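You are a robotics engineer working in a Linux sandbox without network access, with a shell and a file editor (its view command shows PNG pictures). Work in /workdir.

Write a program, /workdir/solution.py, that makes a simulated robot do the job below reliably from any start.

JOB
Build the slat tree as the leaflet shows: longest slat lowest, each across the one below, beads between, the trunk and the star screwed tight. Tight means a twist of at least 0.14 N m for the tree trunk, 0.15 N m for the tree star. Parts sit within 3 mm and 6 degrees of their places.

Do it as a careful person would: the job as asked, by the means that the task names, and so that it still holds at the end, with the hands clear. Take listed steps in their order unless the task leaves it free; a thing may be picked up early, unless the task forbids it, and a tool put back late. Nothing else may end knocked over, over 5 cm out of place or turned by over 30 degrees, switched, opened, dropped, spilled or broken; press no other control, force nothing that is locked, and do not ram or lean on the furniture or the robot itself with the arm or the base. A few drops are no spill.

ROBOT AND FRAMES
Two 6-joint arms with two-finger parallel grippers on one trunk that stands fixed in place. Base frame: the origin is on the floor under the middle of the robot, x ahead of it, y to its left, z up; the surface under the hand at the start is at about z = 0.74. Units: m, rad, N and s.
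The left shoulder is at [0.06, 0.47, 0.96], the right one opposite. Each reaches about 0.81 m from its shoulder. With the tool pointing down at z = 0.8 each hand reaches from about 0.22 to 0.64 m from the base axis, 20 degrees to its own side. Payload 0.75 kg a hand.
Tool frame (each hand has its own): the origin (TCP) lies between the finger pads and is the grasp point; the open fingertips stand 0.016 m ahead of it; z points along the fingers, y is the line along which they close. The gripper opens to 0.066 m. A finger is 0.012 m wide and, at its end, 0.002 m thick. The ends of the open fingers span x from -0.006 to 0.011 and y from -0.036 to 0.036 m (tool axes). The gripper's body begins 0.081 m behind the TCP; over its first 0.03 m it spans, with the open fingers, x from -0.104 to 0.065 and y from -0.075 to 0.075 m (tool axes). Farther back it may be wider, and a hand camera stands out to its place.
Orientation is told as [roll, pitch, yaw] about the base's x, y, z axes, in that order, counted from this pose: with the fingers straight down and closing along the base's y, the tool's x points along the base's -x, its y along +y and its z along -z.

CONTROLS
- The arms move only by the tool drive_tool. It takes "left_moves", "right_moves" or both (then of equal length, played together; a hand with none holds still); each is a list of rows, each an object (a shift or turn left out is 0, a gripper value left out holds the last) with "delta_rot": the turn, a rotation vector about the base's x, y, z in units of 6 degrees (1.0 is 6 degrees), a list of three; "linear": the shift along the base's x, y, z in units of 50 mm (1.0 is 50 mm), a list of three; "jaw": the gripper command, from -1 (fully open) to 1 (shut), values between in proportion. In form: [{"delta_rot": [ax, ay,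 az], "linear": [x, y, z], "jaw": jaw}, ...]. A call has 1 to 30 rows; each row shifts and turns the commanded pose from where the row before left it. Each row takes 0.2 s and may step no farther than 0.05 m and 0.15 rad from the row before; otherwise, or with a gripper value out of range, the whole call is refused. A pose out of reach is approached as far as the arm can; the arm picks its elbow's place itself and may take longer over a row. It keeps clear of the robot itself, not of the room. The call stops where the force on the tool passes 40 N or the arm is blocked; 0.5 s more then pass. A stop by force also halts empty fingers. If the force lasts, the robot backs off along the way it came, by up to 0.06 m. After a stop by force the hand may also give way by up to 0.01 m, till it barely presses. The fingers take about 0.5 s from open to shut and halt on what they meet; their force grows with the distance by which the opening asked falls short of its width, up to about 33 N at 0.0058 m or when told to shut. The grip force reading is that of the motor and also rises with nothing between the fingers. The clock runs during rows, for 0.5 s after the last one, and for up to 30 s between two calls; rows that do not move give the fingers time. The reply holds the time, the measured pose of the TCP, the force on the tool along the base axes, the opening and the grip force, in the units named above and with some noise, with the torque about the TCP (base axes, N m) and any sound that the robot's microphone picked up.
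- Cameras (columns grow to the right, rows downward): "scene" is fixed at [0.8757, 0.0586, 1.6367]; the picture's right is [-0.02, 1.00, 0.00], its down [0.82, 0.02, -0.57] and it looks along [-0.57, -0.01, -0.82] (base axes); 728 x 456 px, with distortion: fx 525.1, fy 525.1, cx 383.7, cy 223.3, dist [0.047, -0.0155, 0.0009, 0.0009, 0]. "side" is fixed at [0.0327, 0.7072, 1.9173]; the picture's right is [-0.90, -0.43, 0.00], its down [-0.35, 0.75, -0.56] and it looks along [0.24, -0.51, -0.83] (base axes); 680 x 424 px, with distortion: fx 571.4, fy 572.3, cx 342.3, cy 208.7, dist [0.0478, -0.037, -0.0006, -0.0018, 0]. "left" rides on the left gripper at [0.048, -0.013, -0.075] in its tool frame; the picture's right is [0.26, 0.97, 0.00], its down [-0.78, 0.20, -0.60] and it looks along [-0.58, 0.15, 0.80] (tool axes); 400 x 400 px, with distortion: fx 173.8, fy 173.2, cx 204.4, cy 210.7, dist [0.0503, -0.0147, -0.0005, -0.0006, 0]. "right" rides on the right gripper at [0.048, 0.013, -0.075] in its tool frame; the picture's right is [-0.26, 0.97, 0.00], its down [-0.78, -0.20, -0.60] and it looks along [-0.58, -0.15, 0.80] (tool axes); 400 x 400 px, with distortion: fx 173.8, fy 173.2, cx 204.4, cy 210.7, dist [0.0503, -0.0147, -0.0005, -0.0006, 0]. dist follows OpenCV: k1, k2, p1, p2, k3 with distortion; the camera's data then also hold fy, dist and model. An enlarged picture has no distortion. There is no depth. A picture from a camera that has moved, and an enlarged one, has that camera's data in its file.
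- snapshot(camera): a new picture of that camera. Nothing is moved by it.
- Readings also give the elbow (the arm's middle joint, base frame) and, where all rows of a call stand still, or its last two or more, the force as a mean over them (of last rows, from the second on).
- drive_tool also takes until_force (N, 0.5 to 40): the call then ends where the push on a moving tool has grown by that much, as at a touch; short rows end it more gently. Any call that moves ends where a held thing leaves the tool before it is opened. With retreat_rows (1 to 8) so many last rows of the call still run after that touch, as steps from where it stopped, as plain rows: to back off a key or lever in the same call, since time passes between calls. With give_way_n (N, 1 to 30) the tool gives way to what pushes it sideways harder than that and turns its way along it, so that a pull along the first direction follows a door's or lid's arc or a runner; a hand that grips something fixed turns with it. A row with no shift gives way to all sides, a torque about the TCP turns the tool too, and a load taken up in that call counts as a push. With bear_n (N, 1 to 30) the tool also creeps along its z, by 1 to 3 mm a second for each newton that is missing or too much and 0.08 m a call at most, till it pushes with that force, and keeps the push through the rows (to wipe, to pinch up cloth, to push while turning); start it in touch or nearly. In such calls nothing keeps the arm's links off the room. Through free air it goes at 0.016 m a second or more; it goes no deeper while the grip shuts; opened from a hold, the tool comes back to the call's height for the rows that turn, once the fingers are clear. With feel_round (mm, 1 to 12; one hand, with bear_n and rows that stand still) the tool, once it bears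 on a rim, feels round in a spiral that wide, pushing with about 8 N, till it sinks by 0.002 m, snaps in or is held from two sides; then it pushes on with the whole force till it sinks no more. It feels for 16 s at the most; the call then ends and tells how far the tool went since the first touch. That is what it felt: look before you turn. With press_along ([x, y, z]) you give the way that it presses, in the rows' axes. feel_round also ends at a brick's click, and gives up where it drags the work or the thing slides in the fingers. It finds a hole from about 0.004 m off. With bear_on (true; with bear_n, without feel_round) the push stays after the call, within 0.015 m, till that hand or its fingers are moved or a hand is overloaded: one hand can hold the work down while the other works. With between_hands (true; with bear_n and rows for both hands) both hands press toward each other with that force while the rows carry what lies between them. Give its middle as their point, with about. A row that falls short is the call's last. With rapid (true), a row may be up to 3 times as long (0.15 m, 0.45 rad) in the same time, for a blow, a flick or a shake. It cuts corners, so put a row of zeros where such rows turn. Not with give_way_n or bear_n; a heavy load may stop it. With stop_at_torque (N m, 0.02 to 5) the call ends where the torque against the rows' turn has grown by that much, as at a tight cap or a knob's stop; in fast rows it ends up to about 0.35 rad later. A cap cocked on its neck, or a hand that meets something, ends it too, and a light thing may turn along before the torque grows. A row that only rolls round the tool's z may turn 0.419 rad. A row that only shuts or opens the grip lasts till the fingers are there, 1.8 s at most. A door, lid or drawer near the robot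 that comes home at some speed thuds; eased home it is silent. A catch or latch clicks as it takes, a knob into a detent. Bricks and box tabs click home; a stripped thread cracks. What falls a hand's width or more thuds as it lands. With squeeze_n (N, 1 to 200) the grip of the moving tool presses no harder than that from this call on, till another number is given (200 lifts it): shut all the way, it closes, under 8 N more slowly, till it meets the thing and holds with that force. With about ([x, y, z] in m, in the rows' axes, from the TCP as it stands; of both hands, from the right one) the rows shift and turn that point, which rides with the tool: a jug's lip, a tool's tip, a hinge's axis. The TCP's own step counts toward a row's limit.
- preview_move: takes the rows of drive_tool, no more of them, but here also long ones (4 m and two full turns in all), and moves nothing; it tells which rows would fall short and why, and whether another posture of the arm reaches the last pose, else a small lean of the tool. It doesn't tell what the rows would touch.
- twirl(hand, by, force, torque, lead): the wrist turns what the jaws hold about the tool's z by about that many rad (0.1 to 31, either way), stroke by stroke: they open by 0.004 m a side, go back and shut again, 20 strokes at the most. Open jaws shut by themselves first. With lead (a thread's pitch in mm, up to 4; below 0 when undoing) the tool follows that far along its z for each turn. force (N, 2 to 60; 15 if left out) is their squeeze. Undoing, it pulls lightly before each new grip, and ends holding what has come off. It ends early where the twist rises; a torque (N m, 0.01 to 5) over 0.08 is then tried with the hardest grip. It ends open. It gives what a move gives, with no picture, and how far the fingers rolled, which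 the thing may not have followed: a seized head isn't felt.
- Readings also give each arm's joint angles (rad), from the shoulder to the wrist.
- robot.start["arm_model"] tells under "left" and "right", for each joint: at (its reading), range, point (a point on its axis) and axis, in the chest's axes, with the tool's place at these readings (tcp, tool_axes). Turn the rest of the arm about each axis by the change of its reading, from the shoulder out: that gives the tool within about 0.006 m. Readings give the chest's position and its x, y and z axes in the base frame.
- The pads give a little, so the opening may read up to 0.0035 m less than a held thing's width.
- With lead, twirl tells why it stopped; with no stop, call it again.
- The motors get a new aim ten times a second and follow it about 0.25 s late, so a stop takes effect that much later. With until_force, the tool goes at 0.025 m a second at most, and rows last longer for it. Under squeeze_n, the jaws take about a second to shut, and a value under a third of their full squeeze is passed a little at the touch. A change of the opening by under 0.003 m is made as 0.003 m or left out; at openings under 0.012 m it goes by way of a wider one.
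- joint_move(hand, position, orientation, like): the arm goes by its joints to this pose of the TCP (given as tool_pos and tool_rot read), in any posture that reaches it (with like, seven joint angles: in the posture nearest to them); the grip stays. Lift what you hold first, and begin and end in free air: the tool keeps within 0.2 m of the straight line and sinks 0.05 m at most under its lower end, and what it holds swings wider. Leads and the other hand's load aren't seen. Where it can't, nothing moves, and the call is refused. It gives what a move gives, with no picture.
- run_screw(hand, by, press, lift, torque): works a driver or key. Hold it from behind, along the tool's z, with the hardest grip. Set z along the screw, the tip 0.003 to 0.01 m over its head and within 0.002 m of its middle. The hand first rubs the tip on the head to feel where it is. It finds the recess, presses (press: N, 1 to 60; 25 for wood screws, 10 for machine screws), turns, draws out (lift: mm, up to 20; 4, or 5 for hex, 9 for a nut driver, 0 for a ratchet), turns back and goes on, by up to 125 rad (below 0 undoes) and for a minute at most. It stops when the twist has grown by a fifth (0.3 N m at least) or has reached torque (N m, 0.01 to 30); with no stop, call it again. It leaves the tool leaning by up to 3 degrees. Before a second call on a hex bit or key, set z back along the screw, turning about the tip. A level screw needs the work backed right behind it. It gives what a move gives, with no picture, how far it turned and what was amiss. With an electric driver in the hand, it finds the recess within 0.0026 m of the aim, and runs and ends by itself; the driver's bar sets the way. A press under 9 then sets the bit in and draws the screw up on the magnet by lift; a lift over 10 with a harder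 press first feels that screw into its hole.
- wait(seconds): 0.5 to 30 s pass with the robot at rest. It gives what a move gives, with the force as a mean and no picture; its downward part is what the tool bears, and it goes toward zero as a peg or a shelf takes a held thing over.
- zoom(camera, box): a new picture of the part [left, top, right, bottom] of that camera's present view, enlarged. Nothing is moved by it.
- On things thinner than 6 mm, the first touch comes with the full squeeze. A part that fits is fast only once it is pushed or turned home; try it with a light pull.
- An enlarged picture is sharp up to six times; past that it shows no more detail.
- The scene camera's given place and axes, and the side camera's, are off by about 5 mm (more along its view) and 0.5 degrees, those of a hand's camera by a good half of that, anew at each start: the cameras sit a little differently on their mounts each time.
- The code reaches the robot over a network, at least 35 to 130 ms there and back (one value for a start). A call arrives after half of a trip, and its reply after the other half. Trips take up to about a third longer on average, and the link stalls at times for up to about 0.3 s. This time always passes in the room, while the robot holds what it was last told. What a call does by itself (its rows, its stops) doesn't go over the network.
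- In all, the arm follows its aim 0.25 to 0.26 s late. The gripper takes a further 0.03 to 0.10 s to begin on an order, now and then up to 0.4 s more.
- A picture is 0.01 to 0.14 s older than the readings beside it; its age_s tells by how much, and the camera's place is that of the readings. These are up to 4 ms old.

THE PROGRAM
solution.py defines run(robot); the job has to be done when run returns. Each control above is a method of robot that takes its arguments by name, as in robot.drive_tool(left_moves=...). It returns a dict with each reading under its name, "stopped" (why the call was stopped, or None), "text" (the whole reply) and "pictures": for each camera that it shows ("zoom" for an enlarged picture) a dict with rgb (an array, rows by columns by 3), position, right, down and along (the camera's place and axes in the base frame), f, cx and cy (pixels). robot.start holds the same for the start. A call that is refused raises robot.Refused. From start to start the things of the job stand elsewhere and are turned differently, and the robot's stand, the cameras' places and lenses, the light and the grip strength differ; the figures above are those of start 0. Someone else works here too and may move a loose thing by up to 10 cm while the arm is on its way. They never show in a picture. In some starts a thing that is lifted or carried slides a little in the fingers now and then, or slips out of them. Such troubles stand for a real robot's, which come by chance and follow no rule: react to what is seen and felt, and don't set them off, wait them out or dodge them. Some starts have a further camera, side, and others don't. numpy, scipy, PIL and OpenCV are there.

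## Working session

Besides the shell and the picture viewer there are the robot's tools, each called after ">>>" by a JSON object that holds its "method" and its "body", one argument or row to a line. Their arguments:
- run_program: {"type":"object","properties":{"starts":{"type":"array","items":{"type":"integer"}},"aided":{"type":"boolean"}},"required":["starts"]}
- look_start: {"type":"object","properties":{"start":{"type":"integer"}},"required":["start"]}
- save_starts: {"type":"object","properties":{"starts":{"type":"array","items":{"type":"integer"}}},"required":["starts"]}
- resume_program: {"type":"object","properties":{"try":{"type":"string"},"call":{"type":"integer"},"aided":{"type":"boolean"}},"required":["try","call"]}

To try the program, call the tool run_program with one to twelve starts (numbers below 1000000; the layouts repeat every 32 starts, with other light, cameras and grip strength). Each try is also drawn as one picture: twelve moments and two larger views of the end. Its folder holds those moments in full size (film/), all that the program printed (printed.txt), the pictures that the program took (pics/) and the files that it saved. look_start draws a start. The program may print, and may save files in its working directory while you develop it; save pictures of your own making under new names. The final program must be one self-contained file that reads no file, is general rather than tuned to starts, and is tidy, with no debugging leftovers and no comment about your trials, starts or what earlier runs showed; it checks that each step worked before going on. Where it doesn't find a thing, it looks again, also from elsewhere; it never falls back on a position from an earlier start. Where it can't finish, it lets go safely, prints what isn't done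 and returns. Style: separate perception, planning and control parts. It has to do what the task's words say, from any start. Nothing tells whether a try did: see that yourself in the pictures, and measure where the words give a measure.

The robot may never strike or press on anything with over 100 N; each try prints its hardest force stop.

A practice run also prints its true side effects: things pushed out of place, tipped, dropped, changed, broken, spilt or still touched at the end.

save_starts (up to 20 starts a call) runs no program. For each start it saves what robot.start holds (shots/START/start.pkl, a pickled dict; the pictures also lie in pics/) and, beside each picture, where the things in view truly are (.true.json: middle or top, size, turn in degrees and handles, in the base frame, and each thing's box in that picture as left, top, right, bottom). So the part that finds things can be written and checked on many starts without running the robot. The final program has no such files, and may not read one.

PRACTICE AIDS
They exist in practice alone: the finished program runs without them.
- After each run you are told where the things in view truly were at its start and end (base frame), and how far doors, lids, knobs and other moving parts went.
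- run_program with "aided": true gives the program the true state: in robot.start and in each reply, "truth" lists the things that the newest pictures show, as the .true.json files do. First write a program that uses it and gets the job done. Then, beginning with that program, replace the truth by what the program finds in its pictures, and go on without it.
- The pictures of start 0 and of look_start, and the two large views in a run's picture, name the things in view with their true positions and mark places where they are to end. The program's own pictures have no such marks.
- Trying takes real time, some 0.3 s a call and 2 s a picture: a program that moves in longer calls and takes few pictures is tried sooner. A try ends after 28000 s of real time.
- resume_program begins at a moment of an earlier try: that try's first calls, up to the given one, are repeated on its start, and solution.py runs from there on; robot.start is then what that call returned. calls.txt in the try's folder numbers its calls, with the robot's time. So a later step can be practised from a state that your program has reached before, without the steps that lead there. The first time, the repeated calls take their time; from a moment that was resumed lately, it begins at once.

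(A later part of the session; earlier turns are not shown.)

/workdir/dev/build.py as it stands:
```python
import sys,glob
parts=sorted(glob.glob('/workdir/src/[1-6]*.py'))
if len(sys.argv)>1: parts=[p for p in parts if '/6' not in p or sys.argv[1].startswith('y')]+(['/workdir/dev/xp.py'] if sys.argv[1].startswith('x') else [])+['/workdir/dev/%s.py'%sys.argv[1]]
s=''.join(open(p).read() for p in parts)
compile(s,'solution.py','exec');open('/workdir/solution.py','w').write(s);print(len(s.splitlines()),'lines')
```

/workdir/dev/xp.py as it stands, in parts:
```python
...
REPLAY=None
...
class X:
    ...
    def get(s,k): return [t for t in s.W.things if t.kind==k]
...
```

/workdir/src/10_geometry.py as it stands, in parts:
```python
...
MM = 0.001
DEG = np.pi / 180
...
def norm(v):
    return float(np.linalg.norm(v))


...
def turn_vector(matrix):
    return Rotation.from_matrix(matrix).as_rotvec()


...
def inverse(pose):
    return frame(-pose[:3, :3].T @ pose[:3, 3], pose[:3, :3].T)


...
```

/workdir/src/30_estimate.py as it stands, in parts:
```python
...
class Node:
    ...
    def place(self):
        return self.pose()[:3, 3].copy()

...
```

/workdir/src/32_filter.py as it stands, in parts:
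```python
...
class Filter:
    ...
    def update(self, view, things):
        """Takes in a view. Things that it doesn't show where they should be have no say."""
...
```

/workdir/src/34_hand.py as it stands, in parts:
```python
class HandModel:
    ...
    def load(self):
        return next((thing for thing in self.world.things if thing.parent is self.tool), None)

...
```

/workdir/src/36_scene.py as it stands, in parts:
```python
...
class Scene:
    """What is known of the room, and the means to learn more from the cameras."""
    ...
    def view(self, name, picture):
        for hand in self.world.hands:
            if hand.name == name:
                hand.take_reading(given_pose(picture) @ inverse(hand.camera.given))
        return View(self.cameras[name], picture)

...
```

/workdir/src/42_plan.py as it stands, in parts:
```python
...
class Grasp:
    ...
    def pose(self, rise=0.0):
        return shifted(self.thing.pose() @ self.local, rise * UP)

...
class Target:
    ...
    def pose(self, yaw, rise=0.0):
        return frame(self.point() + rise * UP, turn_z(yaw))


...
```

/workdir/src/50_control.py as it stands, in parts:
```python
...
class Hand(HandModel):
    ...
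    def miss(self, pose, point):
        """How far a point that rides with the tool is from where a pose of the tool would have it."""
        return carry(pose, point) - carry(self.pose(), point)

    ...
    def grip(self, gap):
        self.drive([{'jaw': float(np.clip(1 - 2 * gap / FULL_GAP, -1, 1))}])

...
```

```bash
cd /workdir; cat > dev/y1.py <<'EOF'

# ---- dev wrapper: logging only ----
import pickle,time,traceback,os
np.set_printoptions(precision=1,suppress=True,linewidth=200)
LOG=[];REPLAY=None;STOP=None
if os.path.exists('/workdir/dev/opt.py'): exec(open('/workdir/dev/opt.py').read())
class Halt(BaseException): pass
class Spy:
    def __init__(s,r):
        s.r=r;s.start=r.start;s.Refused=r.Refused;s.tag='';s.n=0;s.old=[];s.clock=0;s.depth=0;s.out=open('trace.txt','w');s.truth=None
        if REPLAY:
            import glob
            D=pickle.load(open(glob.glob('/workdir/runs/%03d_*/log.pkl'%REPLAY[0])[0],'rb'));s.start=D['start'];s.old=D['log'][:REPLAY[1]]
    def say(s,*a): print('%4d %5.0f %s'%(s.n,s.clock,' '*s.depth),*a,file=s.out,flush=True)
    def __getattr__(s,n):
        def f(**k):
            if s.n<len(s.old):
                e=s.old[s.n];assert (e['kind']=='pic')==(n in('snapshot','zoom')),(s.n,n)
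                r=e['r'] if e['kind']=='move' else dict(pictures={'zoom' if n=='zoom' else k['camera']:e['pic']},truth=e['truth'])
                if s.n==len(s.old)-1: s.say('-- live from here')
            else: r=getattr(s.r,n)(**k)
            s.n+=1;s.clock=r.get('clock',s.clock)
            if n in('snapshot','zoom'): LOG.append(dict(kind='pic',tag=s.tag,cam=k['camera'],pic=list(r['pictures'].values())[0],truth=r.get('truth'),n=s.n));s.truth=r.get('truth')
            else:
                LOG.append(dict(kind='move',tag=s.tag,call=n,args=k,r={a:b for a,b in r.items() if a!='pictures'},n=s.n))
                odd=[l for l in r['text'].split('\n') if any(w in l.lower() for w in('sound','heard','thud','click','crack','short'))]
                if r['stopped'] or odd: s.say('!!',r['stopped'],odd)
            return r
        return f
def label(x):
    if isinstance(x,Hand): return x.name
    if isinstance(x,Thing): return x.kind+('%d'%round(x.length/MM) if x.length else '')
    if isinstance(x,Grasp): return 'G(%s %s lean%.0f off%.0f c%.2f)'%(x.hand.name,label(x.thing),x.style[1]/DEG,x.style[2]/MM,x.cost)
    if isinstance(x,(float,np.floating)): return '%.3g'%x
    if isinstance(x,(int,str,bool,np.bool_)): return str(x)
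    if isinstance(x,np.ndarray) and x.shape==(4,4): return str((x[:3,3]/MM).round().astype(int))
    return ''
NAMES={'tree slat':'slat','barrel bead':'bead','cast stone base':'base','tree trunk':'trunk','tree star':'star','trunk holder':'holder'}
def instrument(spy,job):
    def wrapm(cls,name,after=None):
        g=getattr(cls,name)
        def f(self,*a,**k):
            spy.say(name,*[l for l in map(label,a) if l]);spy.depth+=1;old=spy.tag;spy.tag=name
            try:
                r=g(self,*a,**k)
                if after: spy.say('=',after(self,a,r))
                return r
            except Setback as e:
                if not hasattr(e,'said'): e.said=1;spy.say('SETBACK',e)
                raise
            finally: spy.depth-=1;spy.tag=old
        setattr(cls,name,f)
    inv=lambda s,a,r:' '.join('%s(%d,%d)'%(label(t),t.credit,len(t.witnesses)) for t in s.world.things)
    for n in 'survey look_again'.split(): wrapm(Job,n,inv)
    for n in 'place_base set_trunk screw_trunk add_layer square set_star screw_star check_tree clear_hands put_aside'.split():
        if hasattr(Job,n): wrapm(Job,n)
    def wrapq(cls,name,after):
        g=getattr(cls,name)
        def f(self,*a,**k):
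            r=g(self,*a,**k);spy.say(name,after(self,a,r));return r
        setattr(cls,name,f)
    wrapm(Skills,'pick',lambda s,a,r:('gap %.1f'%(a[0].hand.gap/MM),'in hand',str((a[0].thing.local[:3,3]-a[0].grip[:3,3])/MM),str(turn_vector(a[0].thing.local[:3,:3]@a[0].grip[:3,:3].T)/DEG)))
    for n in 'set_down thread hold_down regrip'.split(): wrapm(Skills,n)
    wrapm(Skills,'wrench',lambda s,a,r:r)
    wrapq(Skills,'line_up',lambda s,a,r:(r,str(a[0].miss(a[1](0),a[0].load().local[:3,3])/MM)))
    wrapq(Skills,'stroke',lambda s,a,r:(r,a[0].twist,'q6 %.2f'%a[0].arm.read[5],'z %.1f'%(a[1].local[2,3]/MM)))
    wrapq(Hand,'press',lambda s,a,r:'%s %s lag %s z %.1f'%(s.name,a[0]/MM,s.lag/MM,(s.load() or s.tool).place()[2]/MM))
    wrapq(Hand,'holds',lambda s,a,r:(r,s.gap))
    def record(view,sightings):
        W=job.world;e=LOG[-1] if LOG else None
        if e and e['kind']=='pic':
            e.update(campose=view.camera.pose(),white=view.camera.white,things=[(t.kind,t.length,t.pose()) for t in W.things],tools=[(h.pose(),h.gap) for h in W.hands])
    g0=Scene.study
    def study(self,view):
        t0=time.process_time();b=view.camera.pose();S=g0(self,view);d=inverse(b)@view.camera.pose();record(view,S)
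        spy.say('. %s%s %.1fmm %.1fdeg'%(view.camera.name[:2],'z' if view.lens.distortion is None else '',norm(d[:3,3])/MM,norm(turn_vector(d[:3,:3]))/DEG),' '.join('%s%d'%(t.kind[:2].upper() if q.missing else t.kind[:2],min(9,q.share*10)) for t,q in S.items() if q.points>=8),'%.1fs'%(time.process_time()-t0))
        return S
    Scene.study=study
    for n in('measure','take_stock'):
        def mk(g):
            def f(self,view,*a):
                r=g(self,view,*a)
                if view: record(view,None)
                return r
            return f
        setattr(Scene,n,mk(getattr(Scene,n)))
    p0=Job.persist
    def persist(self,name,step,*a,**k):
        if STOP and STOP in name: raise Halt()
        return p0(self,name,step,*a,**k)
    Job.persist=persist
def run(robot):
    spy=Spy(robot);t0=time.time()
    try:
        job=Job(spy);instrument(spy,job);job.run()
    except Halt: print('halted')
    except Exception: print(traceback.format_exc()[-900:])
    finally:
        print('calls',spy.n,'sim %.0f'%spy.clock,'real %.0f'%(time.time()-t0),'cpu %.0f'%time.process_time())
        pickle.dump(dict(start=spy.start,log=LOG),open('log.pkl','wb'))
EOF
echo "STOP='part 3 '" > dev/opt.py; python dev/build.py y1; df -h /workdir | tail -1
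```

```text
2297 lines
/dev/vda        252G  2.0G   80G   3% /
```

>>> {"method": "run_program", "body": {
  "starts": [19],
  "aided": true
}}

```text
start 19: the program ran to its end; ended at 517 s after 310 calls; force stops 0; side effects: none; picture: runs/018_start19/film.png
truly, at the start (base frame, m): cast stone base middle [0.357, -0.018, 0.758], turned -49.0 degrees; tree slat middle [0.366, 0.179, 0.745], turned -94.0 degrees; barrel bead middle [0.221, -0.077, 0.747], turned -161.0 degrees; tree slat middle [0.549, 0.13, 0.745], turned -88.0 degrees; barrel bead middle [0.288, -0.121, 0.747], turned 62.0 degrees; tree slat middle [0.255, 0.235, 0.745], turned -97.0 degrees; barrel bead middle [0.322, -0.233, 0.747], turned 144.0 degrees; tree slat middle [0.48, 0.17, 0.745], turned -93.0 degrees; barrel bead middle [0.433, -0.152, 0.747], turned -178.0 degrees; tree slat middle [0.314, 0.193, 0.745], turned -97.0 degrees; barrel bead middle [0.392, -0.242, 0.747], turned -155.0 degrees; tree slat middle [0.43, 0.188, 0.745], turned -89.0 degrees; tree trunk middle [0.54, -0.215, 0.838], turned 161.0 degrees; tree star middle [0.514, -0.291, 0.781], turned -109.0 degrees; trunk holder middle [0.527, -0.253, 0.748], turned -109.0 degrees; ring quarter middle [0.276, -0.435, 0.749], turned -92.0 degrees
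truly, at the end (base frame, m): cast stone base middle [0.338, -0.038, 0.758], turned -49.0 degrees; tree slat middle [0.337, -0.038, 0.805], turned 151.0 degrees; barrel bead middle [0.27, -0.187, 0.747], turned -129.0 degrees; tree slat middle [0.549, 0.13, 0.745], turned -88.0 degrees; barrel bead middle [0.368, -0.207, 0.747], turned 33.0 degrees; tree slat middle [0.255, 0.235, 0.745], turned -97.0 degrees; barrel bead middle [0.322, -0.233, 0.747], turned 144.0 degrees; tree slat middle [0.48, 0.17, 0.745], turned -93.0 degrees; barrel bead middle [0.338, -0.038, 0.818], turned 160.0 degrees; tree slat middle [0.314, 0.193, 0.745], turned -97.0 degrees; barrel bead middle [0.392, -0.242, 0.747], turned -155.0 degrees; tree slat middle [0.43, 0.188, 0.745], turned -89.0 degrees; tree trunk middle [0.338, -0.038, 0.858], turned -159.0 degrees; tree star middle [0.514, -0.291, 0.781], turned -108.0 degrees; trunk holder middle [0.526, -0.253, 0.748], turned -108.0 degrees; leaflet middle [0.721, -0.015, 0.873], turned -96.0 degrees
halted
calls 310 sim 517 real 438 cpu 20
```

```bash
cd /workdir; cut -c1-170 runs/018_start19/trace.txt
```

```text
   0     0  survey
   0     0   . sc 0.0mm 0.0deg  0.0s
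   0     0   . si 1.4mm 0.4deg ho9 st8 tr9 ba9 BA2 sl9 sl9 sl9 sl9 sl9 sl9 be9 be9 be9 be9 0.4s
   4     8   . sc 0.9mm 0.1deg ho9 st8 tr9 ba9 sl9 sl9 sl9 sl9 sl9 sl9 be9 be9 be9 0.2s
   4     8   . si 0.8mm 0.0deg ho9 st8 tr9 ba9 sl9 sl9 sl9 sl9 sl9 sl9 be9 be9 be9 be9 be9 0.2s
   5     8   . scz 1.5mm 0.1deg ho9 st8 tr9 ba9 sl9 sl9 be9 be9 be9 0.2s
   6     8   . scz 1.2mm 0.0deg ba9 sl9 sl9 sl9 sl7 sl9 sl9 be9 0.1s
   7     8   . scz 1.0mm 0.0deg ho9 st8 tr9 ba9 sl9 sl9 sl9 be9 be9 0.2s
   8     8   . scz 0.7mm 0.0deg ba9 sl9 sl9 sl9 sl8 sl9 sl9 0.1s
  11    16   . le 8.3mm 5.1deg sl9 sl9 sl9 sl9 sl9 sl9 0.1s
  13    20   . le 2.4mm 0.2deg sl9 sl9 sl9 SL0 sl9 0.2s
  15    24   . le 1.8mm 0.2deg ho9 st8 tr9 ba9 sl9 sl9 sl9 sl9 sl9 sl8 be9 0.2s
  17    28   . le 1.3mm 0.3deg ba9 sl9 sl9 sl9 sl9 sl9 be9 be9 be9 0.2s
  21    38   . ri 7.8mm 1.4deg ho9 tr8 be9 be9 be9 be9 0.1s
  23    42   . ri 2.0mm 0.5deg ho9 st6 tr9 be9 be9 be9 0.1s
  25    45   . ri 1.9mm 0.3deg ho9 st8 tr9 ba9 sl9 sl9 be9 be9 be9 be9 be9 0.2s
  27    49   . ri 1.5mm 0.3deg ba9 SL9 sl9 sl9 sl9 be9 be9 be9 0.1s
  28    54   = holder(3,4) star(3,4) trunk(3,4) base(3,4) slat140(1,3) slat90(3,4) slat65(3,3) slat115(3,4) slat190(3,4) slat165(3,4) bead(3,4) bead(3,4) bead(3,3) bead(3
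  28    54  place_base
  29    57   pick G(right bead lean15 off0 c0.13)
  32    64    . ri 1.9mm 0.3deg ba8 sl9 be9 0.1s
  34    67    . ri 0.6mm 0.1deg be9 0.1s
  39    74    holds (True, 0.0194)
  41    76    . ri 0.1mm 0.0deg be9 0.1s
  42    76    . riz 0.2mm 0.0deg be9 0.1s
  42    76    = ('gap 18.4', 'in hand', '[-2.1  0.   1.3]', '[-0.1  0.5  0. ]')
  42    76   put_aside right
  42    76    set_down right
  45    83     . ri 2.3mm 0.1deg be9 be9 be9 0.1s
  49    90     press right [-0.  -0.  -3.7] lag [-0.1  0.  -3.5] z 740.4
  53    95     . ri 0.6mm 0.0deg be9 be9 be9 0.1s
  54    98   pick G(right bead lean0 off0 c0.00)
  58   106    . ri 1.1mm 0.3deg ho6 ba9 sl9 sl6 sl9 sl9 be9 be9 be9 be9 0.1s
  60   109    . ri 0.4mm 0.1deg ba9 sl9 sl8 sl9 sl9 be9 be9 be9 0.1s
  65   116    holds (True, 0.0198)
  67   118    . ri 0.3mm 0.1deg ho9 ba9 sl9 sl7 sl9 be9 be9 be8 be9 0.1s
  68   118    . riz 0.1mm 0.0deg be9 0.1s
  68   118    = ('gap 19.8', 'in hand', '[ 1.1 -0.2  0.3]', '[-0.2 -1.4 -0. ]')
  68   118   put_aside right
  68   118    set_down right
  71   125     . ri 0.7mm 0.1deg HO5 be9 be9 be9 0.2s
  75   132     press right [-0.  -0.  -4.4] lag [-0.   0.1 -3.7] z 740.7
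  79   138     . ri 0.6mm 0.1deg ho8 tr7 ba9 be9 be9 be9 be9 0.1s
  80   141   pick G(right base lean0 off0 c0.00)
  83   146    . ri 1.4mm 0.2deg ba9 sl9 sl6 sl9 be9 0.1s
  84   146    . riz 0.3mm 0.0deg ba8 0.1s
  86   148    . ri 0.6mm 0.1deg ba9 sl9 sl7 sl9 0.1s
  90   154    holds (True, 0.0068)
  92   156    . ri 0.1mm 0.1deg ba8 sl9 sl9 be9 0.1s
  93   156    . riz 0.0mm 0.0deg  0.1s
  93   156    = ('gap 6.8', 'in hand', '[-0.7  0.   0.9]', '[-0.1 -0.5 -0. ]')
  93   156   set_down right
  95   159    . ri 0.1mm 0.0deg ba8 sl9 sl9 be9 0.1s
  99   166    press right [-0.  -0.  -4.9] lag [-0.3 -0.5 -3.6] z 740.6
 103   171    . ri 0.3mm 0.1deg ba9 sl9 sl7 sl9 be9 0.1s
 103   171  set_trunk
 103   171   pick G(right trunk lean15 off0 c0.13)
 106   176    . ri 0.4mm 0.1deg ho9 st6 tr9 sl8 0.1s
 107   176    . riz 1.0mm 0.1deg ho9 tr8 0.1s
 109   180    . ri 0.4mm 0.0deg ho9 st7 tr9 sl8 0.1s
 113   186    holds (True, 0.0047)
 115   188    . ri 0.3mm 0.1deg ho9 st6 tr9 sl8 0.1s
 116   188    . riz 0.3mm 0.0deg ho9 st6 tr9 0.1s
 116   188    = ('gap 4.7', 'in hand', '[ 0.5 -0.3  0.1]', '[-0.  1.  0.]')
 116   188   hold_down left base -1.56 0.977
 119   194    . le 5.5mm 0.8deg ho9 ba9 sl8 be9 be9 be9 0.2s
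 120   194    . lez 0.9mm 0.2deg ba8 be9 be9 0.1s
 124   203    press left [-0.   2.4 -8. ] lag [-3.1  4.3 -7.5] z 781.3
 125   204    press left [-0.   2.4 -8. ] lag [ -4.9   7.9 -15.2] z 781.0
 126   206    press left [-0.   2.4 -8. ] lag [ -7.9  10.6 -23. ] z 780.8
 127   206    . le 0.3mm 0.1deg ho9 tr9 ba9 BE0 be9 0.2s
 128   206    . lez 0.4mm 0.1deg ba9 be8 0.1s
 128   206   thread right base 0.0025
 130   210    . ri 0.3mm 0.1deg ho7 tr8 ba9 sl9 sl9 sl8 be9 0.1s
 131   210    . riz 0.2mm 0.0deg tr6 ba9 0.1s
 134   216    . lez 0.4mm 0.1deg tr8 ba8 be8 0.1s
 135   216    . riz 0.0mm 0.0deg tr6 ba9 0.1s
 137   218    . lez 0.1mm 0.0deg tr8 ba9 be8 0.1s
 138   219    line_up (True, '[-0.   0.1 -3.3]')
 139   221    press right [-0.  -0.  -7.3] lag [ 0.1  0.4 -1. ] z 773.5
 140   222    press right [-0. -0. -3.] lag [-0.2  0.  -0.2] z 769.7
 141   222    . lez 0.1mm 0.0deg tr9 ba9 be8 0.1s
 142   222    . riz 0.2mm 0.0deg tr6 ba9 0.1s
 144   226  screw_trunk
 148   234   . ri 0.4mm 0.3deg TR3 ba8 sl9 sl9 sl7 be9 be9 be9 be9 be9 0.3s
 149   234   . riz 0.3mm 0.0deg tr6 ba9 0.1s
 151   238   . ri 0.2mm 0.1deg tr6 ba8 sl9 be6 be9 be9 be9 be9 0.1s
 157   247   holds (True, 0.0047)
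 158   252   stroke (False, 0.05, 'q6 2.55', 'z 30.8')
 158   252   regrip G(right trunk lean0 off0 c0.00) base 5.1
 161   257    . lez 0.0mm 0.0deg tr9 ba9 be9 be8 0.1s
 162   257    . ri 0.2mm 0.1deg tr7 ba8 BE5 be9 be9 be9 be9 0.2s
 164   260    holds (True, 0.0047)
 165   265   stroke (False, 0.02, 'q6 2.54', 'z 28.8')
 165   265   regrip G(right trunk lean0 off0 c0.00) base 5.1
 168   270    . lez 0.1mm 0.0deg tr9 ba9 be9 be8 0.1s
 169   270    . ri 0.3mm 0.1deg tr7 ba8 BE3 be9 be9 be9 be9 0.3s
 171   273    holds (True, 0.0047)
 172   278   stroke (False, 0.01, 'q6 2.54', 'z 27.6')
 172   278   regrip G(right trunk lean0 off0 c0.00) base 5.1
 175   284    . lez 0.1mm 0.0deg tr9 ba9 be9 be8 0.1s
 176   284    . ri 0.2mm 0.0deg tr7 ba8 BE5 be9 be9 be9 be9 0.2s
 178   287    holds (True, 0.0047)
 179   292   stroke (False, 0.0, 'q6 2.54', 'z 26.5')
 179   292   regrip G(right trunk lean0 off0 c0.00) base 5.1
 182   297    . lez 0.1mm 0.0deg tr9 ba9 be9 be8 0.1s
 183   297    . ri 0.3mm 0.1deg tr7 ba8 BE4 be9 be9 be9 be9 0.2s
 185   300    holds (True, 0.0047)
 186   305   stroke (False, 0.04, 'q6 2.55', 'z 25.5')
 186   305   regrip G(right trunk lean0 off0 c0.00) base 5.1
 189   310    . lez 0.0mm 0.0deg tr8 ba9 be9 be8 0.1s
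 190   310    . ri 0.2mm 0.1deg tr7 ba8 BE5 be9 be9 be9 be9 0.2s
 192   313    holds (True, 0.0047)
 193   319   stroke (False, 0.04, 'q6 2.54', 'z 24.9')
 193   319   regrip G(right trunk lean0 off0 c0.00) base 5.1
 196   324    . lez 0.0mm 0.0deg tr9 ba9 be9 be8 0.1s
 197   324    . ri 0.1mm 0.1deg tr7 ba8 BE3 be9 be9 be9 be9 0.2s
 199   327    holds (True, 0.0047)
 200   332   stroke (False, 0.02, 'q6 2.54', 'z 24.8')
 203   342   wrench right base 2.11 0.977 0.628
 208   358    . ri 1.3mm 0.4deg tr8 ba8 SL6 sl7 SL7 sl9 0.2s
 209   358    . riz 0.7mm 0.1deg tr7 ba7 SL0 SL5 0.2s
 212   364    holds (True, 0.023)
 220   379    = 0.3466666666666667
 222   384  add_layer 0
 223   389   pick G(left slat190 lean25 off0 c0.22)
 227   401    . le 0.7mm 0.5deg sl9 sl9 sl7 sl9 sl9 0.1s
 229   403    . le 0.2mm 0.2deg sl9 sl9 sl7 sl7 sl9 0.1s
 233   410    holds (True, 0.023)
 235   412    . le 0.5mm 0.0deg sl9 sl9 sl7 sl8 sl9 0.1s
 236   412    . lez 0.1mm 0.1deg sl9 sl9 SL1 sl9 0.1s
 236   412    = ('gap 23.0', 'in hand', '[-1.1 -0.4 -0.5]', '[-0.   0.7  0.2]')
 236   412   thread left base 0.005
 238   419    . le 1.7mm 0.4deg ho9 st8 tr9 ba9 sl9 sl9 sl9 sl9 be9 be9 be9 be9 0.2s
 239   419    . lez 0.7mm 0.1deg ho9 st8 tr9 sl8 be9 be9 0.1s
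 243   424    . riz 0.5mm 0.3deg tr9 SL5 0.1s
 244   424    . lez 0.2mm 0.1deg ho9 sl6 be9 0.1s
 245   424    . scz 0.2mm 0.0deg ho9 st8 tr9 sl6 be9 be9 be9 0.1s
 247   426    . riz 0.0mm 0.0deg tr9 SL4 0.1s
 250   431    line_up (False, '[ 0.1 -1.5 -2.1]')
 253   436    . riz 0.0mm 0.0deg tr9 SL5 0.1s
 254   436    . lez 0.0mm 0.0deg ho9 sl6 be9 0.1s
 255   436    . scz 0.1mm 0.0deg ho9 st8 tr9 sl6 be9 be9 be9 0.1s
 257   438    . riz 0.0mm 0.0deg tr9 SL4 0.1s
 258   440    line_up (True, '[-0.1 -0.5 -4.5]')
 259   442    press left [-0.  -0.  -8.5] lag [ 0.1  0.6 -2.3] z 949.3
 260   443    press left [-0. -0. -3.] lag [-0.2  0.4 -0.9] z 944.9
 261   444    press left [-0. -0. -3.] lag [-0.   1.1 -1.9] z 942.9
 262   444    . riz 0.1mm 0.0deg tr9 sl8 0.1s
 263   444    . lez 0.1mm 0.1deg ho9 sl9 0.1s
 264   448    press left [ -0.7   0.6 -20. ] lag [ 1.2  1.3 -3.9] z 923.9
 265   450    press left [  1.2   0.3 -20. ] lag [ 1.4  1.8 -4.4] z 904.4
 266   453    press left [  0.2   0.6 -20. ] lag [ 2.5  1.5 -4.7] z 884.8
 267   456    press left [  1.1  -0.3 -20. ] lag [ 3.4  1.8 -5.7] z 865.7
 268   459    press left [  0.9   0.3 -20. ] lag [ 4.4  2.3 -5.3] z 845.4
 269   461    press left [  1.    0.6 -16.8] lag [ 5.6  3.5 -6.6] z 829.7
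 273   468   . le 0.3mm 0.2deg ho9 st7 tr7 ba9 sl9 sl9 sl9 sl9 be9 be9 be9 be9 0.1s
 274   468   . riz 0.4mm 0.1deg tr9 ba8 sl9 sl8 sl6 sl9 sl9 0.1s
 274   468  add_layer 1
 275   473   pick G(right bead lean0 off0 c0.00)
 278   477    . ri 0.8mm 0.2deg ho9 ba7 sl9 be9 be9 be9 0.1s
 280   480    . ri 0.2mm 0.0deg ho9 ba6 be9 be9 be9 0.1s
 284   486    holds (True, 0.0198)
 286   488    . ri 0.3mm 0.1deg ho9 ba8 be9 be9 be9 0.1s
 287   488    . riz 0.0mm 0.0deg be9 0.1s
 287   488    = ('gap 19.8', 'in hand', '[ 0.8 -0.2  0.1]', '[0.2 0.3 0. ]')
 287   488   thread right base 0.005
 289   491    . ri 0.4mm 0.2deg ho9 tr6 ba9 sl8 SL7 sl9 sl9 sl9 be9 be9 be9 0.1s
 290   491    . riz 0.3mm 0.0deg TR3 ba8 sl8 sl9 sl9 sl9 be9 0.2s
 293   496    . lez 0.4mm 0.2deg tr9 be6 0.1s
 294   496    . riz 0.4mm 0.1deg tr8 ba9 sl9 sl9 be9 0.1s
 297   499    . lez 0.1mm 0.0deg tr9 be8 0.0s
 298   501    line_up (True, '[ 0.1  0.5 -3.5]')
 299   503    press right [-0.  -0.  -7.5] lag [-0.   0.1 -1. ] z 947.9
 300   504    press right [-0. -0. -3.] lag [-0.3 -0.3 -2.4] z 946.4
 301   506    press right [-0. -0. -3.] lag [-0.2 -0.2 -2.2] z 943.2
 302   506    . lez 0.0mm 0.0deg tr9 be8 0.1s
 303   506    . riz 0.1mm 0.0deg tr8 ba9 sl9 sl9 sl9 be9 0.1s
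 304   509    press right [  0.5   0.4 -20. ] lag [ 0.  -0.1 -6.3] z 927.9
 305   512    press right [  0.1   0.  -20. ] lag [ -0.2  -0.2 -14. ] z 915.6
 309   517   . ri 0.1mm 0.1deg ho9 tr7 ba9 sl7 sl9 sl9 sl9 sl9 be9 be9 be9 0.1s
 310   517   . lez 1.0mm 0.2deg tr8 ba9 sl9 be9 be9 be9 be9 0.1s
```

View /workdir/runs/018_start19/film.png

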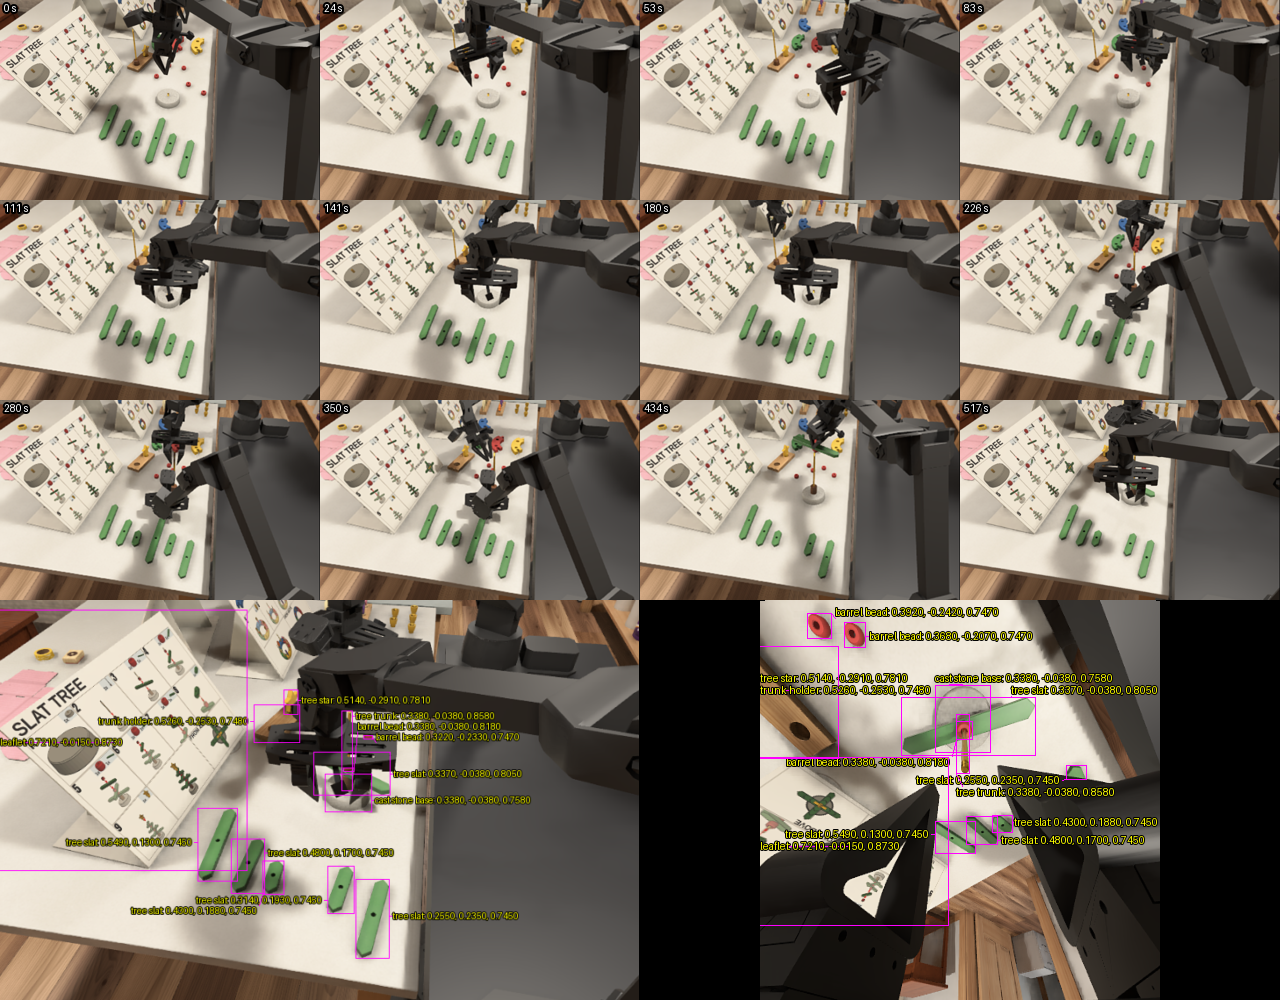

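```bash
cd /workdir; echo "REPLAY=(18,310)" > dev/opt.py; tail -3 runs/018_start19/calls.txt
```

```text
308 516.9 s drive_tool
309 517.0 s snapshot
310 517.3 s zoom
```

>>> {"method": "resume_program", "body": {
  "try": "runs/018_start19",
  "call": 310,
  "aided": true
}}

```text
start 19: the program ran to its end; ended at 1533 s after 618 calls; force stops 0; side effects: none; picture: runs/019_start19/film.png
truly, at the start (base frame, m): cast stone base middle [0.357, -0.018, 0.758], turned -49.0 degrees; tree slat middle [0.366, 0.179, 0.745], turned -94.0 degrees; barrel bead middle [0.221, -0.077, 0.747], turned -161.0 degrees; tree slat middle [0.549, 0.13, 0.745], turned -88.0 degrees; barrel bead middle [0.288, -0.121, 0.747], turned 62.0 degrees; tree slat middle [0.255, 0.235, 0.745], turned -97.0 degrees; barrel bead middle [0.322, -0.233, 0.747], turned 144.0 degrees; tree slat middle [0.48, 0.17, 0.745], turned -93.0 degrees; barrel bead middle [0.433, -0.152, 0.747], turned -178.0 degrees; tree slat middle [0.314, 0.193, 0.745], turned -97.0 degrees; barrel bead middle [0.392, -0.242, 0.747], turned -155.0 degrees; tree slat middle [0.43, 0.188, 0.745], turned -89.0 degrees; tree trunk middle [0.54, -0.215, 0.838], turned 161.0 degrees; tree star middle [0.514, -0.291, 0.781], turned -109.0 degrees; trunk holder middle [0.527, -0.253, 0.748], turned -109.0 degrees; ring quarter middle [0.276, -0.435, 0.749], turned -92.0 degrees
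truly, at the end (base frame, m): cast stone base middle [0.339, -0.039, 0.758], turned -49.0 degrees; tree slat middle [0.339, -0.04, 0.805], turned 152.0 degrees; barrel bead middle [0.339, -0.039, 0.843], turned -79.0 degrees; tree slat middle [0.339, -0.04, 0.83], turned -119.0 degrees; barrel bead middle [0.34, -0.039, 0.869], turned 51.0 degrees; tree slat middle [0.339, -0.039, 0.856], turned -35.0 degrees; barrel bead middle [0.339, -0.04, 0.895], turned 155.0 degrees; tree slat middle [0.339, -0.039, 0.882], turned -123.0 degrees; barrel bead middle [0.339, -0.039, 0.818], turned 159.0 degrees; tree slat middle [0.339, -0.039, 0.908], turned 141.0 degrees; barrel bead middle [0.339, -0.039, 0.921], turned -139.0 degrees; tree slat middle [0.339, -0.039, 0.934], turned 54.0 degrees; tree trunk middle [0.339, -0.039, 0.858], turned -159.0 degrees; tree star middle [0.215, 0.085, 0.749], turned -29.0 degrees; ring quarter middle [0.276, -0.435, 0.749], turned -92.0 degrees; ring quarter middle [0.381, -0.435, 0.749], turned -88.0 degrees
To screw the star tight: the fingers missed the star
To screw the star tight: the fingers missed the star
To screw the star tight: the fingers missed the star
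To screw the star tight: the fingers missed the star
To screw the star tight: the fingers missed the star
To screw the star tight: the fingers missed the star
Not done: screw the star tight; check the tree
calls 928 sim 1533 real 1958 cpu 80
```

```bash
cd /workdir; awk '$1>310' runs/019_start19/trace.txt | grep -v ' \. ' | cut -c1-130 | grep -v holds | head -220
```

```text
 311   540   pick G(left slat165 lean35 off0 c0.31)
 324   558    = ('gap 23.0', 'in hand', '[-3.4  0.5  1. ]', '[ 0.3  0.1 -0.3]')
 324   558   thread left base 0.005
 334   570    line_up (True, '[ 0.3  0.3 -4.1]')
 335   572    press left [-0.  -0.  -8.1] lag [-0.2 -0.2 -2.7] z 949.8
 336   574    press left [-0. -0. -3.] lag [ 0.1 -0.4 -3.1] z 947.1
 337   575    press left [-0. -0. -3.] lag [ 0.3 -0.7 -4.6] z 945.6
 338   576    press left [-0. -0. -3.] lag [ 0.4 -0.5 -5. ] z 943.1
 341   580    press left [ -1.1  -0.8 -20. ] lag [  1.9   0.3 -10.8] z 928.1
 342   582    press left [  1.3   0.9 -20. ] lag [  3.5   0.2 -12.8] z 910.1
 347   588   square 2
 347   588  add_layer 3
 348   592   pick G(right bead lean0 off0 c0.00)
 360   608    = ('gap 18.4', 'in hand', '[-0.8 -0.1  0.4]', '[-0.1 -0.4  0. ]')
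 360   608   thread right base 0.005
 373   626    line_up (True, '[-0.1 -0.3 -4.8]')
 374   628    press right [-0.  -0.  -8.8] lag [-0.2 -0.2 -1.5] z 948.4
 375   629    press right [-0. -0. -3.] lag [0.4 0.5 0.4] z 943.5
 378   632    press right [  0.6   0.3 -20. ] lag [-0.4  0.1 -5.9] z 930.3
 379   635    press right [ -0.9  -0.5 -20. ] lag [ 0.1  0.6 -6.6] z 910.9
 380   638    press right [  0.4   0.4 -20. ] lag [  0.1   1.  -10.4] z 894.7
 381   641    press right [ -0.    0.3 -20. ] lag [ -0.3   1.3 -11.3] z 875.7
 386   647  add_layer 4
 387   653   pick G(left slat140 lean-35 off0 c0.83)
 399   671    = ('gap 22.7', 'in hand', '[ 0.2 -0.   0.9]', '[-0.8  1.3  1.2]')
 399   671   thread left base 0.005
 413   695    line_up (True, '[ 0.2 -0.8  0.4]')
 414   696    press left [-0.  -0.  -3.6] lag [-0.6  0.9 -4.1] z 951.1
 415   698    press left [-0. -0. -3.] lag [-1.1  2.4 -7.5] z 951.5
 416   699    press left [-0. -0. -3.] lag [-0.4  3.5 -8.6] z 949.7
 417   700    press left [-0. -0. -3.] lag [ -1.8   3.2 -11.8] z 949.8
 428   711    line_up (True, '[ 0.1 -0.1 -4.2]')
 429   713    press left [-0.  -0.  -8.2] lag [-0.7  1.2 -4.4] z 951.4
 430   714    press left [-0. -0. -3.] lag [-0.9  1.9 -7.6] z 951.7
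 431   716    press left [-0. -0. -3.] lag [ -1.5   2.2 -10. ] z 951.1
 432   717    press left [-0. -0. -3.] lag [ -1.8   2.  -12. ] z 950.1
 444   730    line_up (True, '[-0.5  0.  -4.4]')
 445   731    press left [-0.  -0.  -8.4] lag [-0.2  0.1 -4.1] z 951.2
 446   733    press left [-0. -0. -3.] lag [-0.1  0.1 -6.2] z 950.3
 447   734    press left [-0. -0. -3.] lag [ 0.4 -0.1 -1. ] z 942.0
 450   738    press left [  0.1  -0.9 -20. ] lag [ 2.6  0.  -1.4] z 923.1
 451   740    press left [  2.2   0.2 -20. ] lag [ 5.   1.3 -1.8] z 903.4
 452   743    press left [  2.4   1.4 -20. ] lag [ 7.2  2.6 -2. ] z 883.6
 453   746    press left [  2.3   1.3 -20. ] lag [ 8.7  4.3 -2.4] z 864.0
 454   748    press left [  1.6   1.8 -12.7] lag [ 9.8  5.6 -3.4] z 852.4
 459   755   square 4
 459   755  add_layer 5
 460   761   pick G(right bead lean0 off0 c0.00)
 472   776    = ('gap 19.8', 'in hand', '[ 0.  -0.3  0.5]', '[ 0. -2. -0.]')
 472   776   thread right base 0.005
 483   792    line_up (True, '[ 0.2  0.5 -4.3]')
 484   794    press right [-0.  -0.  -8.3] lag [-0.4 -0.5 -3.6] z 950.4
 485   795    press right [-0. -0. -3.] lag [-0.2 -0.4 -2.6] z 946.4
 486   796    press right [-0. -0. -3.] lag [ 0.4 -0.9 -3.6] z 944.4
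 487   798    press right [-0. -0. -3.] lag [ 0.7 -0.1 -1.9] z 939.7
 490   801    press right [  1.4   0.4 -20. ] lag [-0.3 -0.3 -8.9] z 926.7
 491   804    press right [ -1.1  -0.4 -20. ] lag [ -0.8  -0.2 -14.5] z 912.3
 496   810  add_layer 6
 497   815   pick G(left slat115 lean35 off0 c0.31)
 510   832    = ('gap 23.0', 'in hand', '[-2.2  0.6  1.9]', '[ 0.1 -0.4  0.3]')
 510   832   thread left base 0.005
 524   851    line_up (True, '[ 0.2 -0.  -4.4]')
 525   853    press left [-0.  -0.  -8.4] lag [-0.4  0.5 -4.6] z 951.5
 526   854    press left [-0. -0. -3.] lag [-0.7  0.8 -7.6] z 951.6
 527   856    press left [-0. -0. -3.] lag [-0.1  0.2 -7.3] z 948.2
 528   857    press left [-0. -0. -3.] lag [ 0.3 -0.4 -5.4] z 943.3
 531   860    press left [ -1.5  -0.5 -20. ] lag [ 2.  -0.2 -8.4] z 924.6
 532   863    press left [  1.5   0.2 -20. ] lag [ 3.1  0.2 -9.1] z 905.3
 533   866    press left [  1.2   0.4 -20. ] lag [ 4.4 -0.1 -8.8] z 885.0
 534   868    press left [ 1.4 -0.2 -7.9] lag [ 5.2  0.9 -9.9] z 878.3
 539   874   square 6
 539   874  add_layer 7
 540   878   pick G(right bead lean0 off0 c0.00)
 552   893    = ('gap 19.4', 'in hand', '[ 1.1 -0.2  0.2]', '[0.1 0.4 0. ]')
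 552   893   thread right base 0.005
 563   909    line_up (True, '[ 0.4 -0.1 -2.6]')
 564   910    press right [-0.  -0.  -6.6] lag [-0.1  0.3 -0.3] z 947.1
 565   912    press right [-0. -0. -3.] lag [ 0.2  0.5 -0.7] z 944.5
 566   913    press right [-0. -0. -3.] lag [ 0.3  0.6 -0.6] z 941.4
 569   917    press right [  1.1   0.5 -20. ] lag [ 0.   0.6 -7.1] z 928.3
 570   920    press right [ -0.4  -0.1 -20. ] lag [ -0.8   0.4 -14.2] z 915.3
 575   926  add_layer 8
 576   931   pick G(left slat90 lean-25 off0 c0.22)
 588   946    = ('gap 23.0', 'in hand', '[-1.6  0.1 -0.3]', '[-0.2 -2.3  0.2]')
 588   946   thread left base 0.005
 600   964    line_up (True, '[ 0.6  0.  -2.5]')
 601   965    press left [-0.  -0.  -6.5] lag [-1.   1.6 -3.9] z 950.8
 602   966    press left [-0. -0. -3.] lag [-0.8  0.4 -2.1] z 945.9
 603   968    press left [-0. -0. -3.] lag [-0.8  0.5 -3.6] z 944.4
 604   969    press left [-0. -0. -3.] lag [-0.7  0.6 -3.1] z 940.9
 607   973    press left [ -2.3   0.5 -20. ] lag [ 0.4 -0.2 -4.4] z 922.4
 608   975    press left [  1.   -0.7 -19. ] lag [ 0.9  0.6 -3.2] z 902.2
 613   980   square 8
 613   980  add_layer 9
 614   987   pick G(right bead lean0 off0 c0.00)
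 626  1002    = ('gap 19.8', 'in hand', '[ 0.6 -0.2  0.3]', '[ 0.1  0.7 -0. ]')
 626  1002   thread right base 0.005
 638  1018    line_up (True, '[ 0.2  0.1 -3.3]')
 639  1020    press right [-0.  -0.  -7.3] lag [0.5 0.5 0.2] z 946.6
 640  1022    press right [-0. -0. -3.] lag [ 0.1  0.3 -1.4] z 945.2
 641  1023    press right [-0. -0. -3.] lag [ 0.3  0.6 -1.4] z 942.2
 644  1026    press right [  0.9   0.6 -20. ] lag [ 0.2  1.5 -6.8] z 927.7
 645  1029    press right [ -0.1   0.7 -13.7] lag [ -0.4   1.7 -12.4] z 919.7
 650  1035  add_layer 10
 651  1040   pick G(left slat65 lean-35 off0 c0.31)
 664  1057    = ('gap 22.7', 'in hand', '[ 0.8 -0.3 -4.8]', '[-0.6 -4.9  0.6]')
 664  1057   thread left base 0.005
 676  1077    line_up (True, '[-0.2 -0.1 -0.6]')
 677  1078    press left [-0.  -0.  -4.6] lag [-0.4  0.5 -3.4] z 950.2
 678  1080    press left [-0. -0. -3.] lag [-0.9  1.6 -5.9] z 949.7
 679  1081    press left [-0. -0. -3.] lag [-0.9  1.6 -6.8] z 947.6
 680  1082    press left [-0. -0. -3.] lag [-0.6  1.8 -6.9] z 944.7
 681  1084    press left [-0. -0. -3.] lag [-0.3  1.4 -6.1] z 941.0
 684  1086    press left [-0.4  2.6 -9.2] lag [ 1.   0.1 -5. ] z 927.9
 689  1091   square 10
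 689  1091  set_star
 691  1100   pick G(right star lean0 off0 c0.00)
 703  1116    = ('gap 11.5', 'in hand', '[ 1.2 -0.2 -1.1]', '[-0.4  0.2  0.1]')
 703  1116   hold_down left base -1.35 0.977
 711  1131    press left [-0.5  2.3 -8. ] lag [-1.7  5.2 -7.4] z 781.5
 712  1133    press left [-0.5  2.3 -8. ] lag [ -3.9   8.5 -15.1] z 781.2
 713  1135    press left [-0.5  2.3 -8. ] lag [ -6.   13.1 -22.9] z 781.1
 715  1135   thread right base 0.0025
 729  1154    line_up (True, '[ 0.2  0.8 -3.6]')
 730  1156    press right [-0.  -0.  -7.6] lag [-0.8 -0.4 -1. ] z 947.8
 731  1157    press right [-0. -0. -3.] lag [-0.5 -0.7  0. ] z 943.8
 733  1160   stroke (False, 0.01, 'q6 1.54', 'z 178.7')
 734  1161   !! None ['heard: thud']
 736  1172  screw_star
 746  1188   SETBACK the fingers missed the star
 746  1188  look_again
 758  1209   = holder(3,4) star(-5,4) trunk(3,4) base(3,4) slat140(-9,3) slat90(-5,4) slat65(-1,3) slat115(-5,4) slat190(3,4) slat
 758  1209  screw_star
 758  1209   hold_down left base -1.35 0.977
 767  1231    press left [-0.5  2.3 -8. ] lag [-2.7  3.6 -7.6] z 781.1
 768  1233    press left [-0.5  2.3 -8. ] lag [ -4.7   8.1 -15.5] z 781.0
 769  1235    press left [-0.5  2.3 -8. ] lag [ -7.1  11.9 -23.3] z 780.9
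 782  1255   SETBACK the fingers missed the star
 782  1255  look_again
 794  1276   = holder(3,4) star(-13,4) trunk(3,4) base(3,4) slat140(-19,3) slat90(-13,4) slat65(-3,3) slat115(-13,4) slat190(3,4) 
 794  1276  screw_star
 794  1276   hold_down left base -1.35 0.977
 803  1298    press left [-0.5  2.3 -8. ] lag [-2.   4.2 -6.3] z 781.4
 804  1300    press left [-0.5  2.3 -8. ] lag [ -3.6   7.8 -14.1] z 781.2
 805  1302    press left [-0.5  2.3 -8. ] lag [ -6.5  10.5 -21.6] z 780.7
 818  1322   SETBACK the fingers missed the star
 818  1322  look_again
 830  1343   = holder(3,4) star(-21,4) trunk(3,4) base(3,4) slat140(-29,3) slat90(-21,4) slat65(-2,3) slat115(-21,4) slat190(3,4) 
 830  1343  screw_star
 830  1343   hold_down left base -1.35 0.977
 839  1365    press left [-0.5  2.3 -8. ] lag [-1.8  3.3 -7.5] z 781.1
 840  1367    press left [-0.5  2.3 -8. ] lag [ -4.3   7.3 -15.3] z 780.9
 841  1369    press left [-0.5  2.3 -8. ] lag [ -7.   11.  -23.1] z 780.6
 853  1387   SETBACK the fingers missed the star
 853  1387  look_again
 865  1408   = holder(3,4) star(-29,4) trunk(3,4) base(3,4) slat140(-39,3) slat90(-29,4) slat65(2,3) slat115(-29,4) slat190(3,4) s
 865  1408  screw_star
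 865  1408   hold_down left base -1.35 0.977
 874  1429    press left [-0.5  2.3 -8. ] lag [-3.2  3.1 -6.8] z 781.0
 875  1431    press left [-0.5  2.3 -8. ] lag [ -4.8   7.  -14.4] z 780.6
 876  1432    press left [-0.5  2.3 -8. ] lag [ -7.2  10.5 -22.1] z 780.3
 888  1451   SETBACK the fingers missed the star
 888  1451  look_again
 900  1471   = holder(3,4) star(-37,4) trunk(3,4) base(3,4) slat140(-44,3) slat90(-34,4) slat65(3,3) slat115(-37,4) slat190(3,4) s
 900  1471  screw_star
 900  1471   hold_down left base -1.35 0.977
 909  1492    press left [-0.5  2.3 -8. ] lag [-1.7  4.8 -7.2] z 780.8
 910  1494    press left [-0.5  2.3 -8. ] lag [ -4.7   7.7 -15. ] z 780.6
 911  1496    press left [-0.5  2.3 -8. ] lag [ -6.7  11.5 -22.7] z 780.4
 922  1513   SETBACK the fingers missed the star
 922  1513  clear_hands
```

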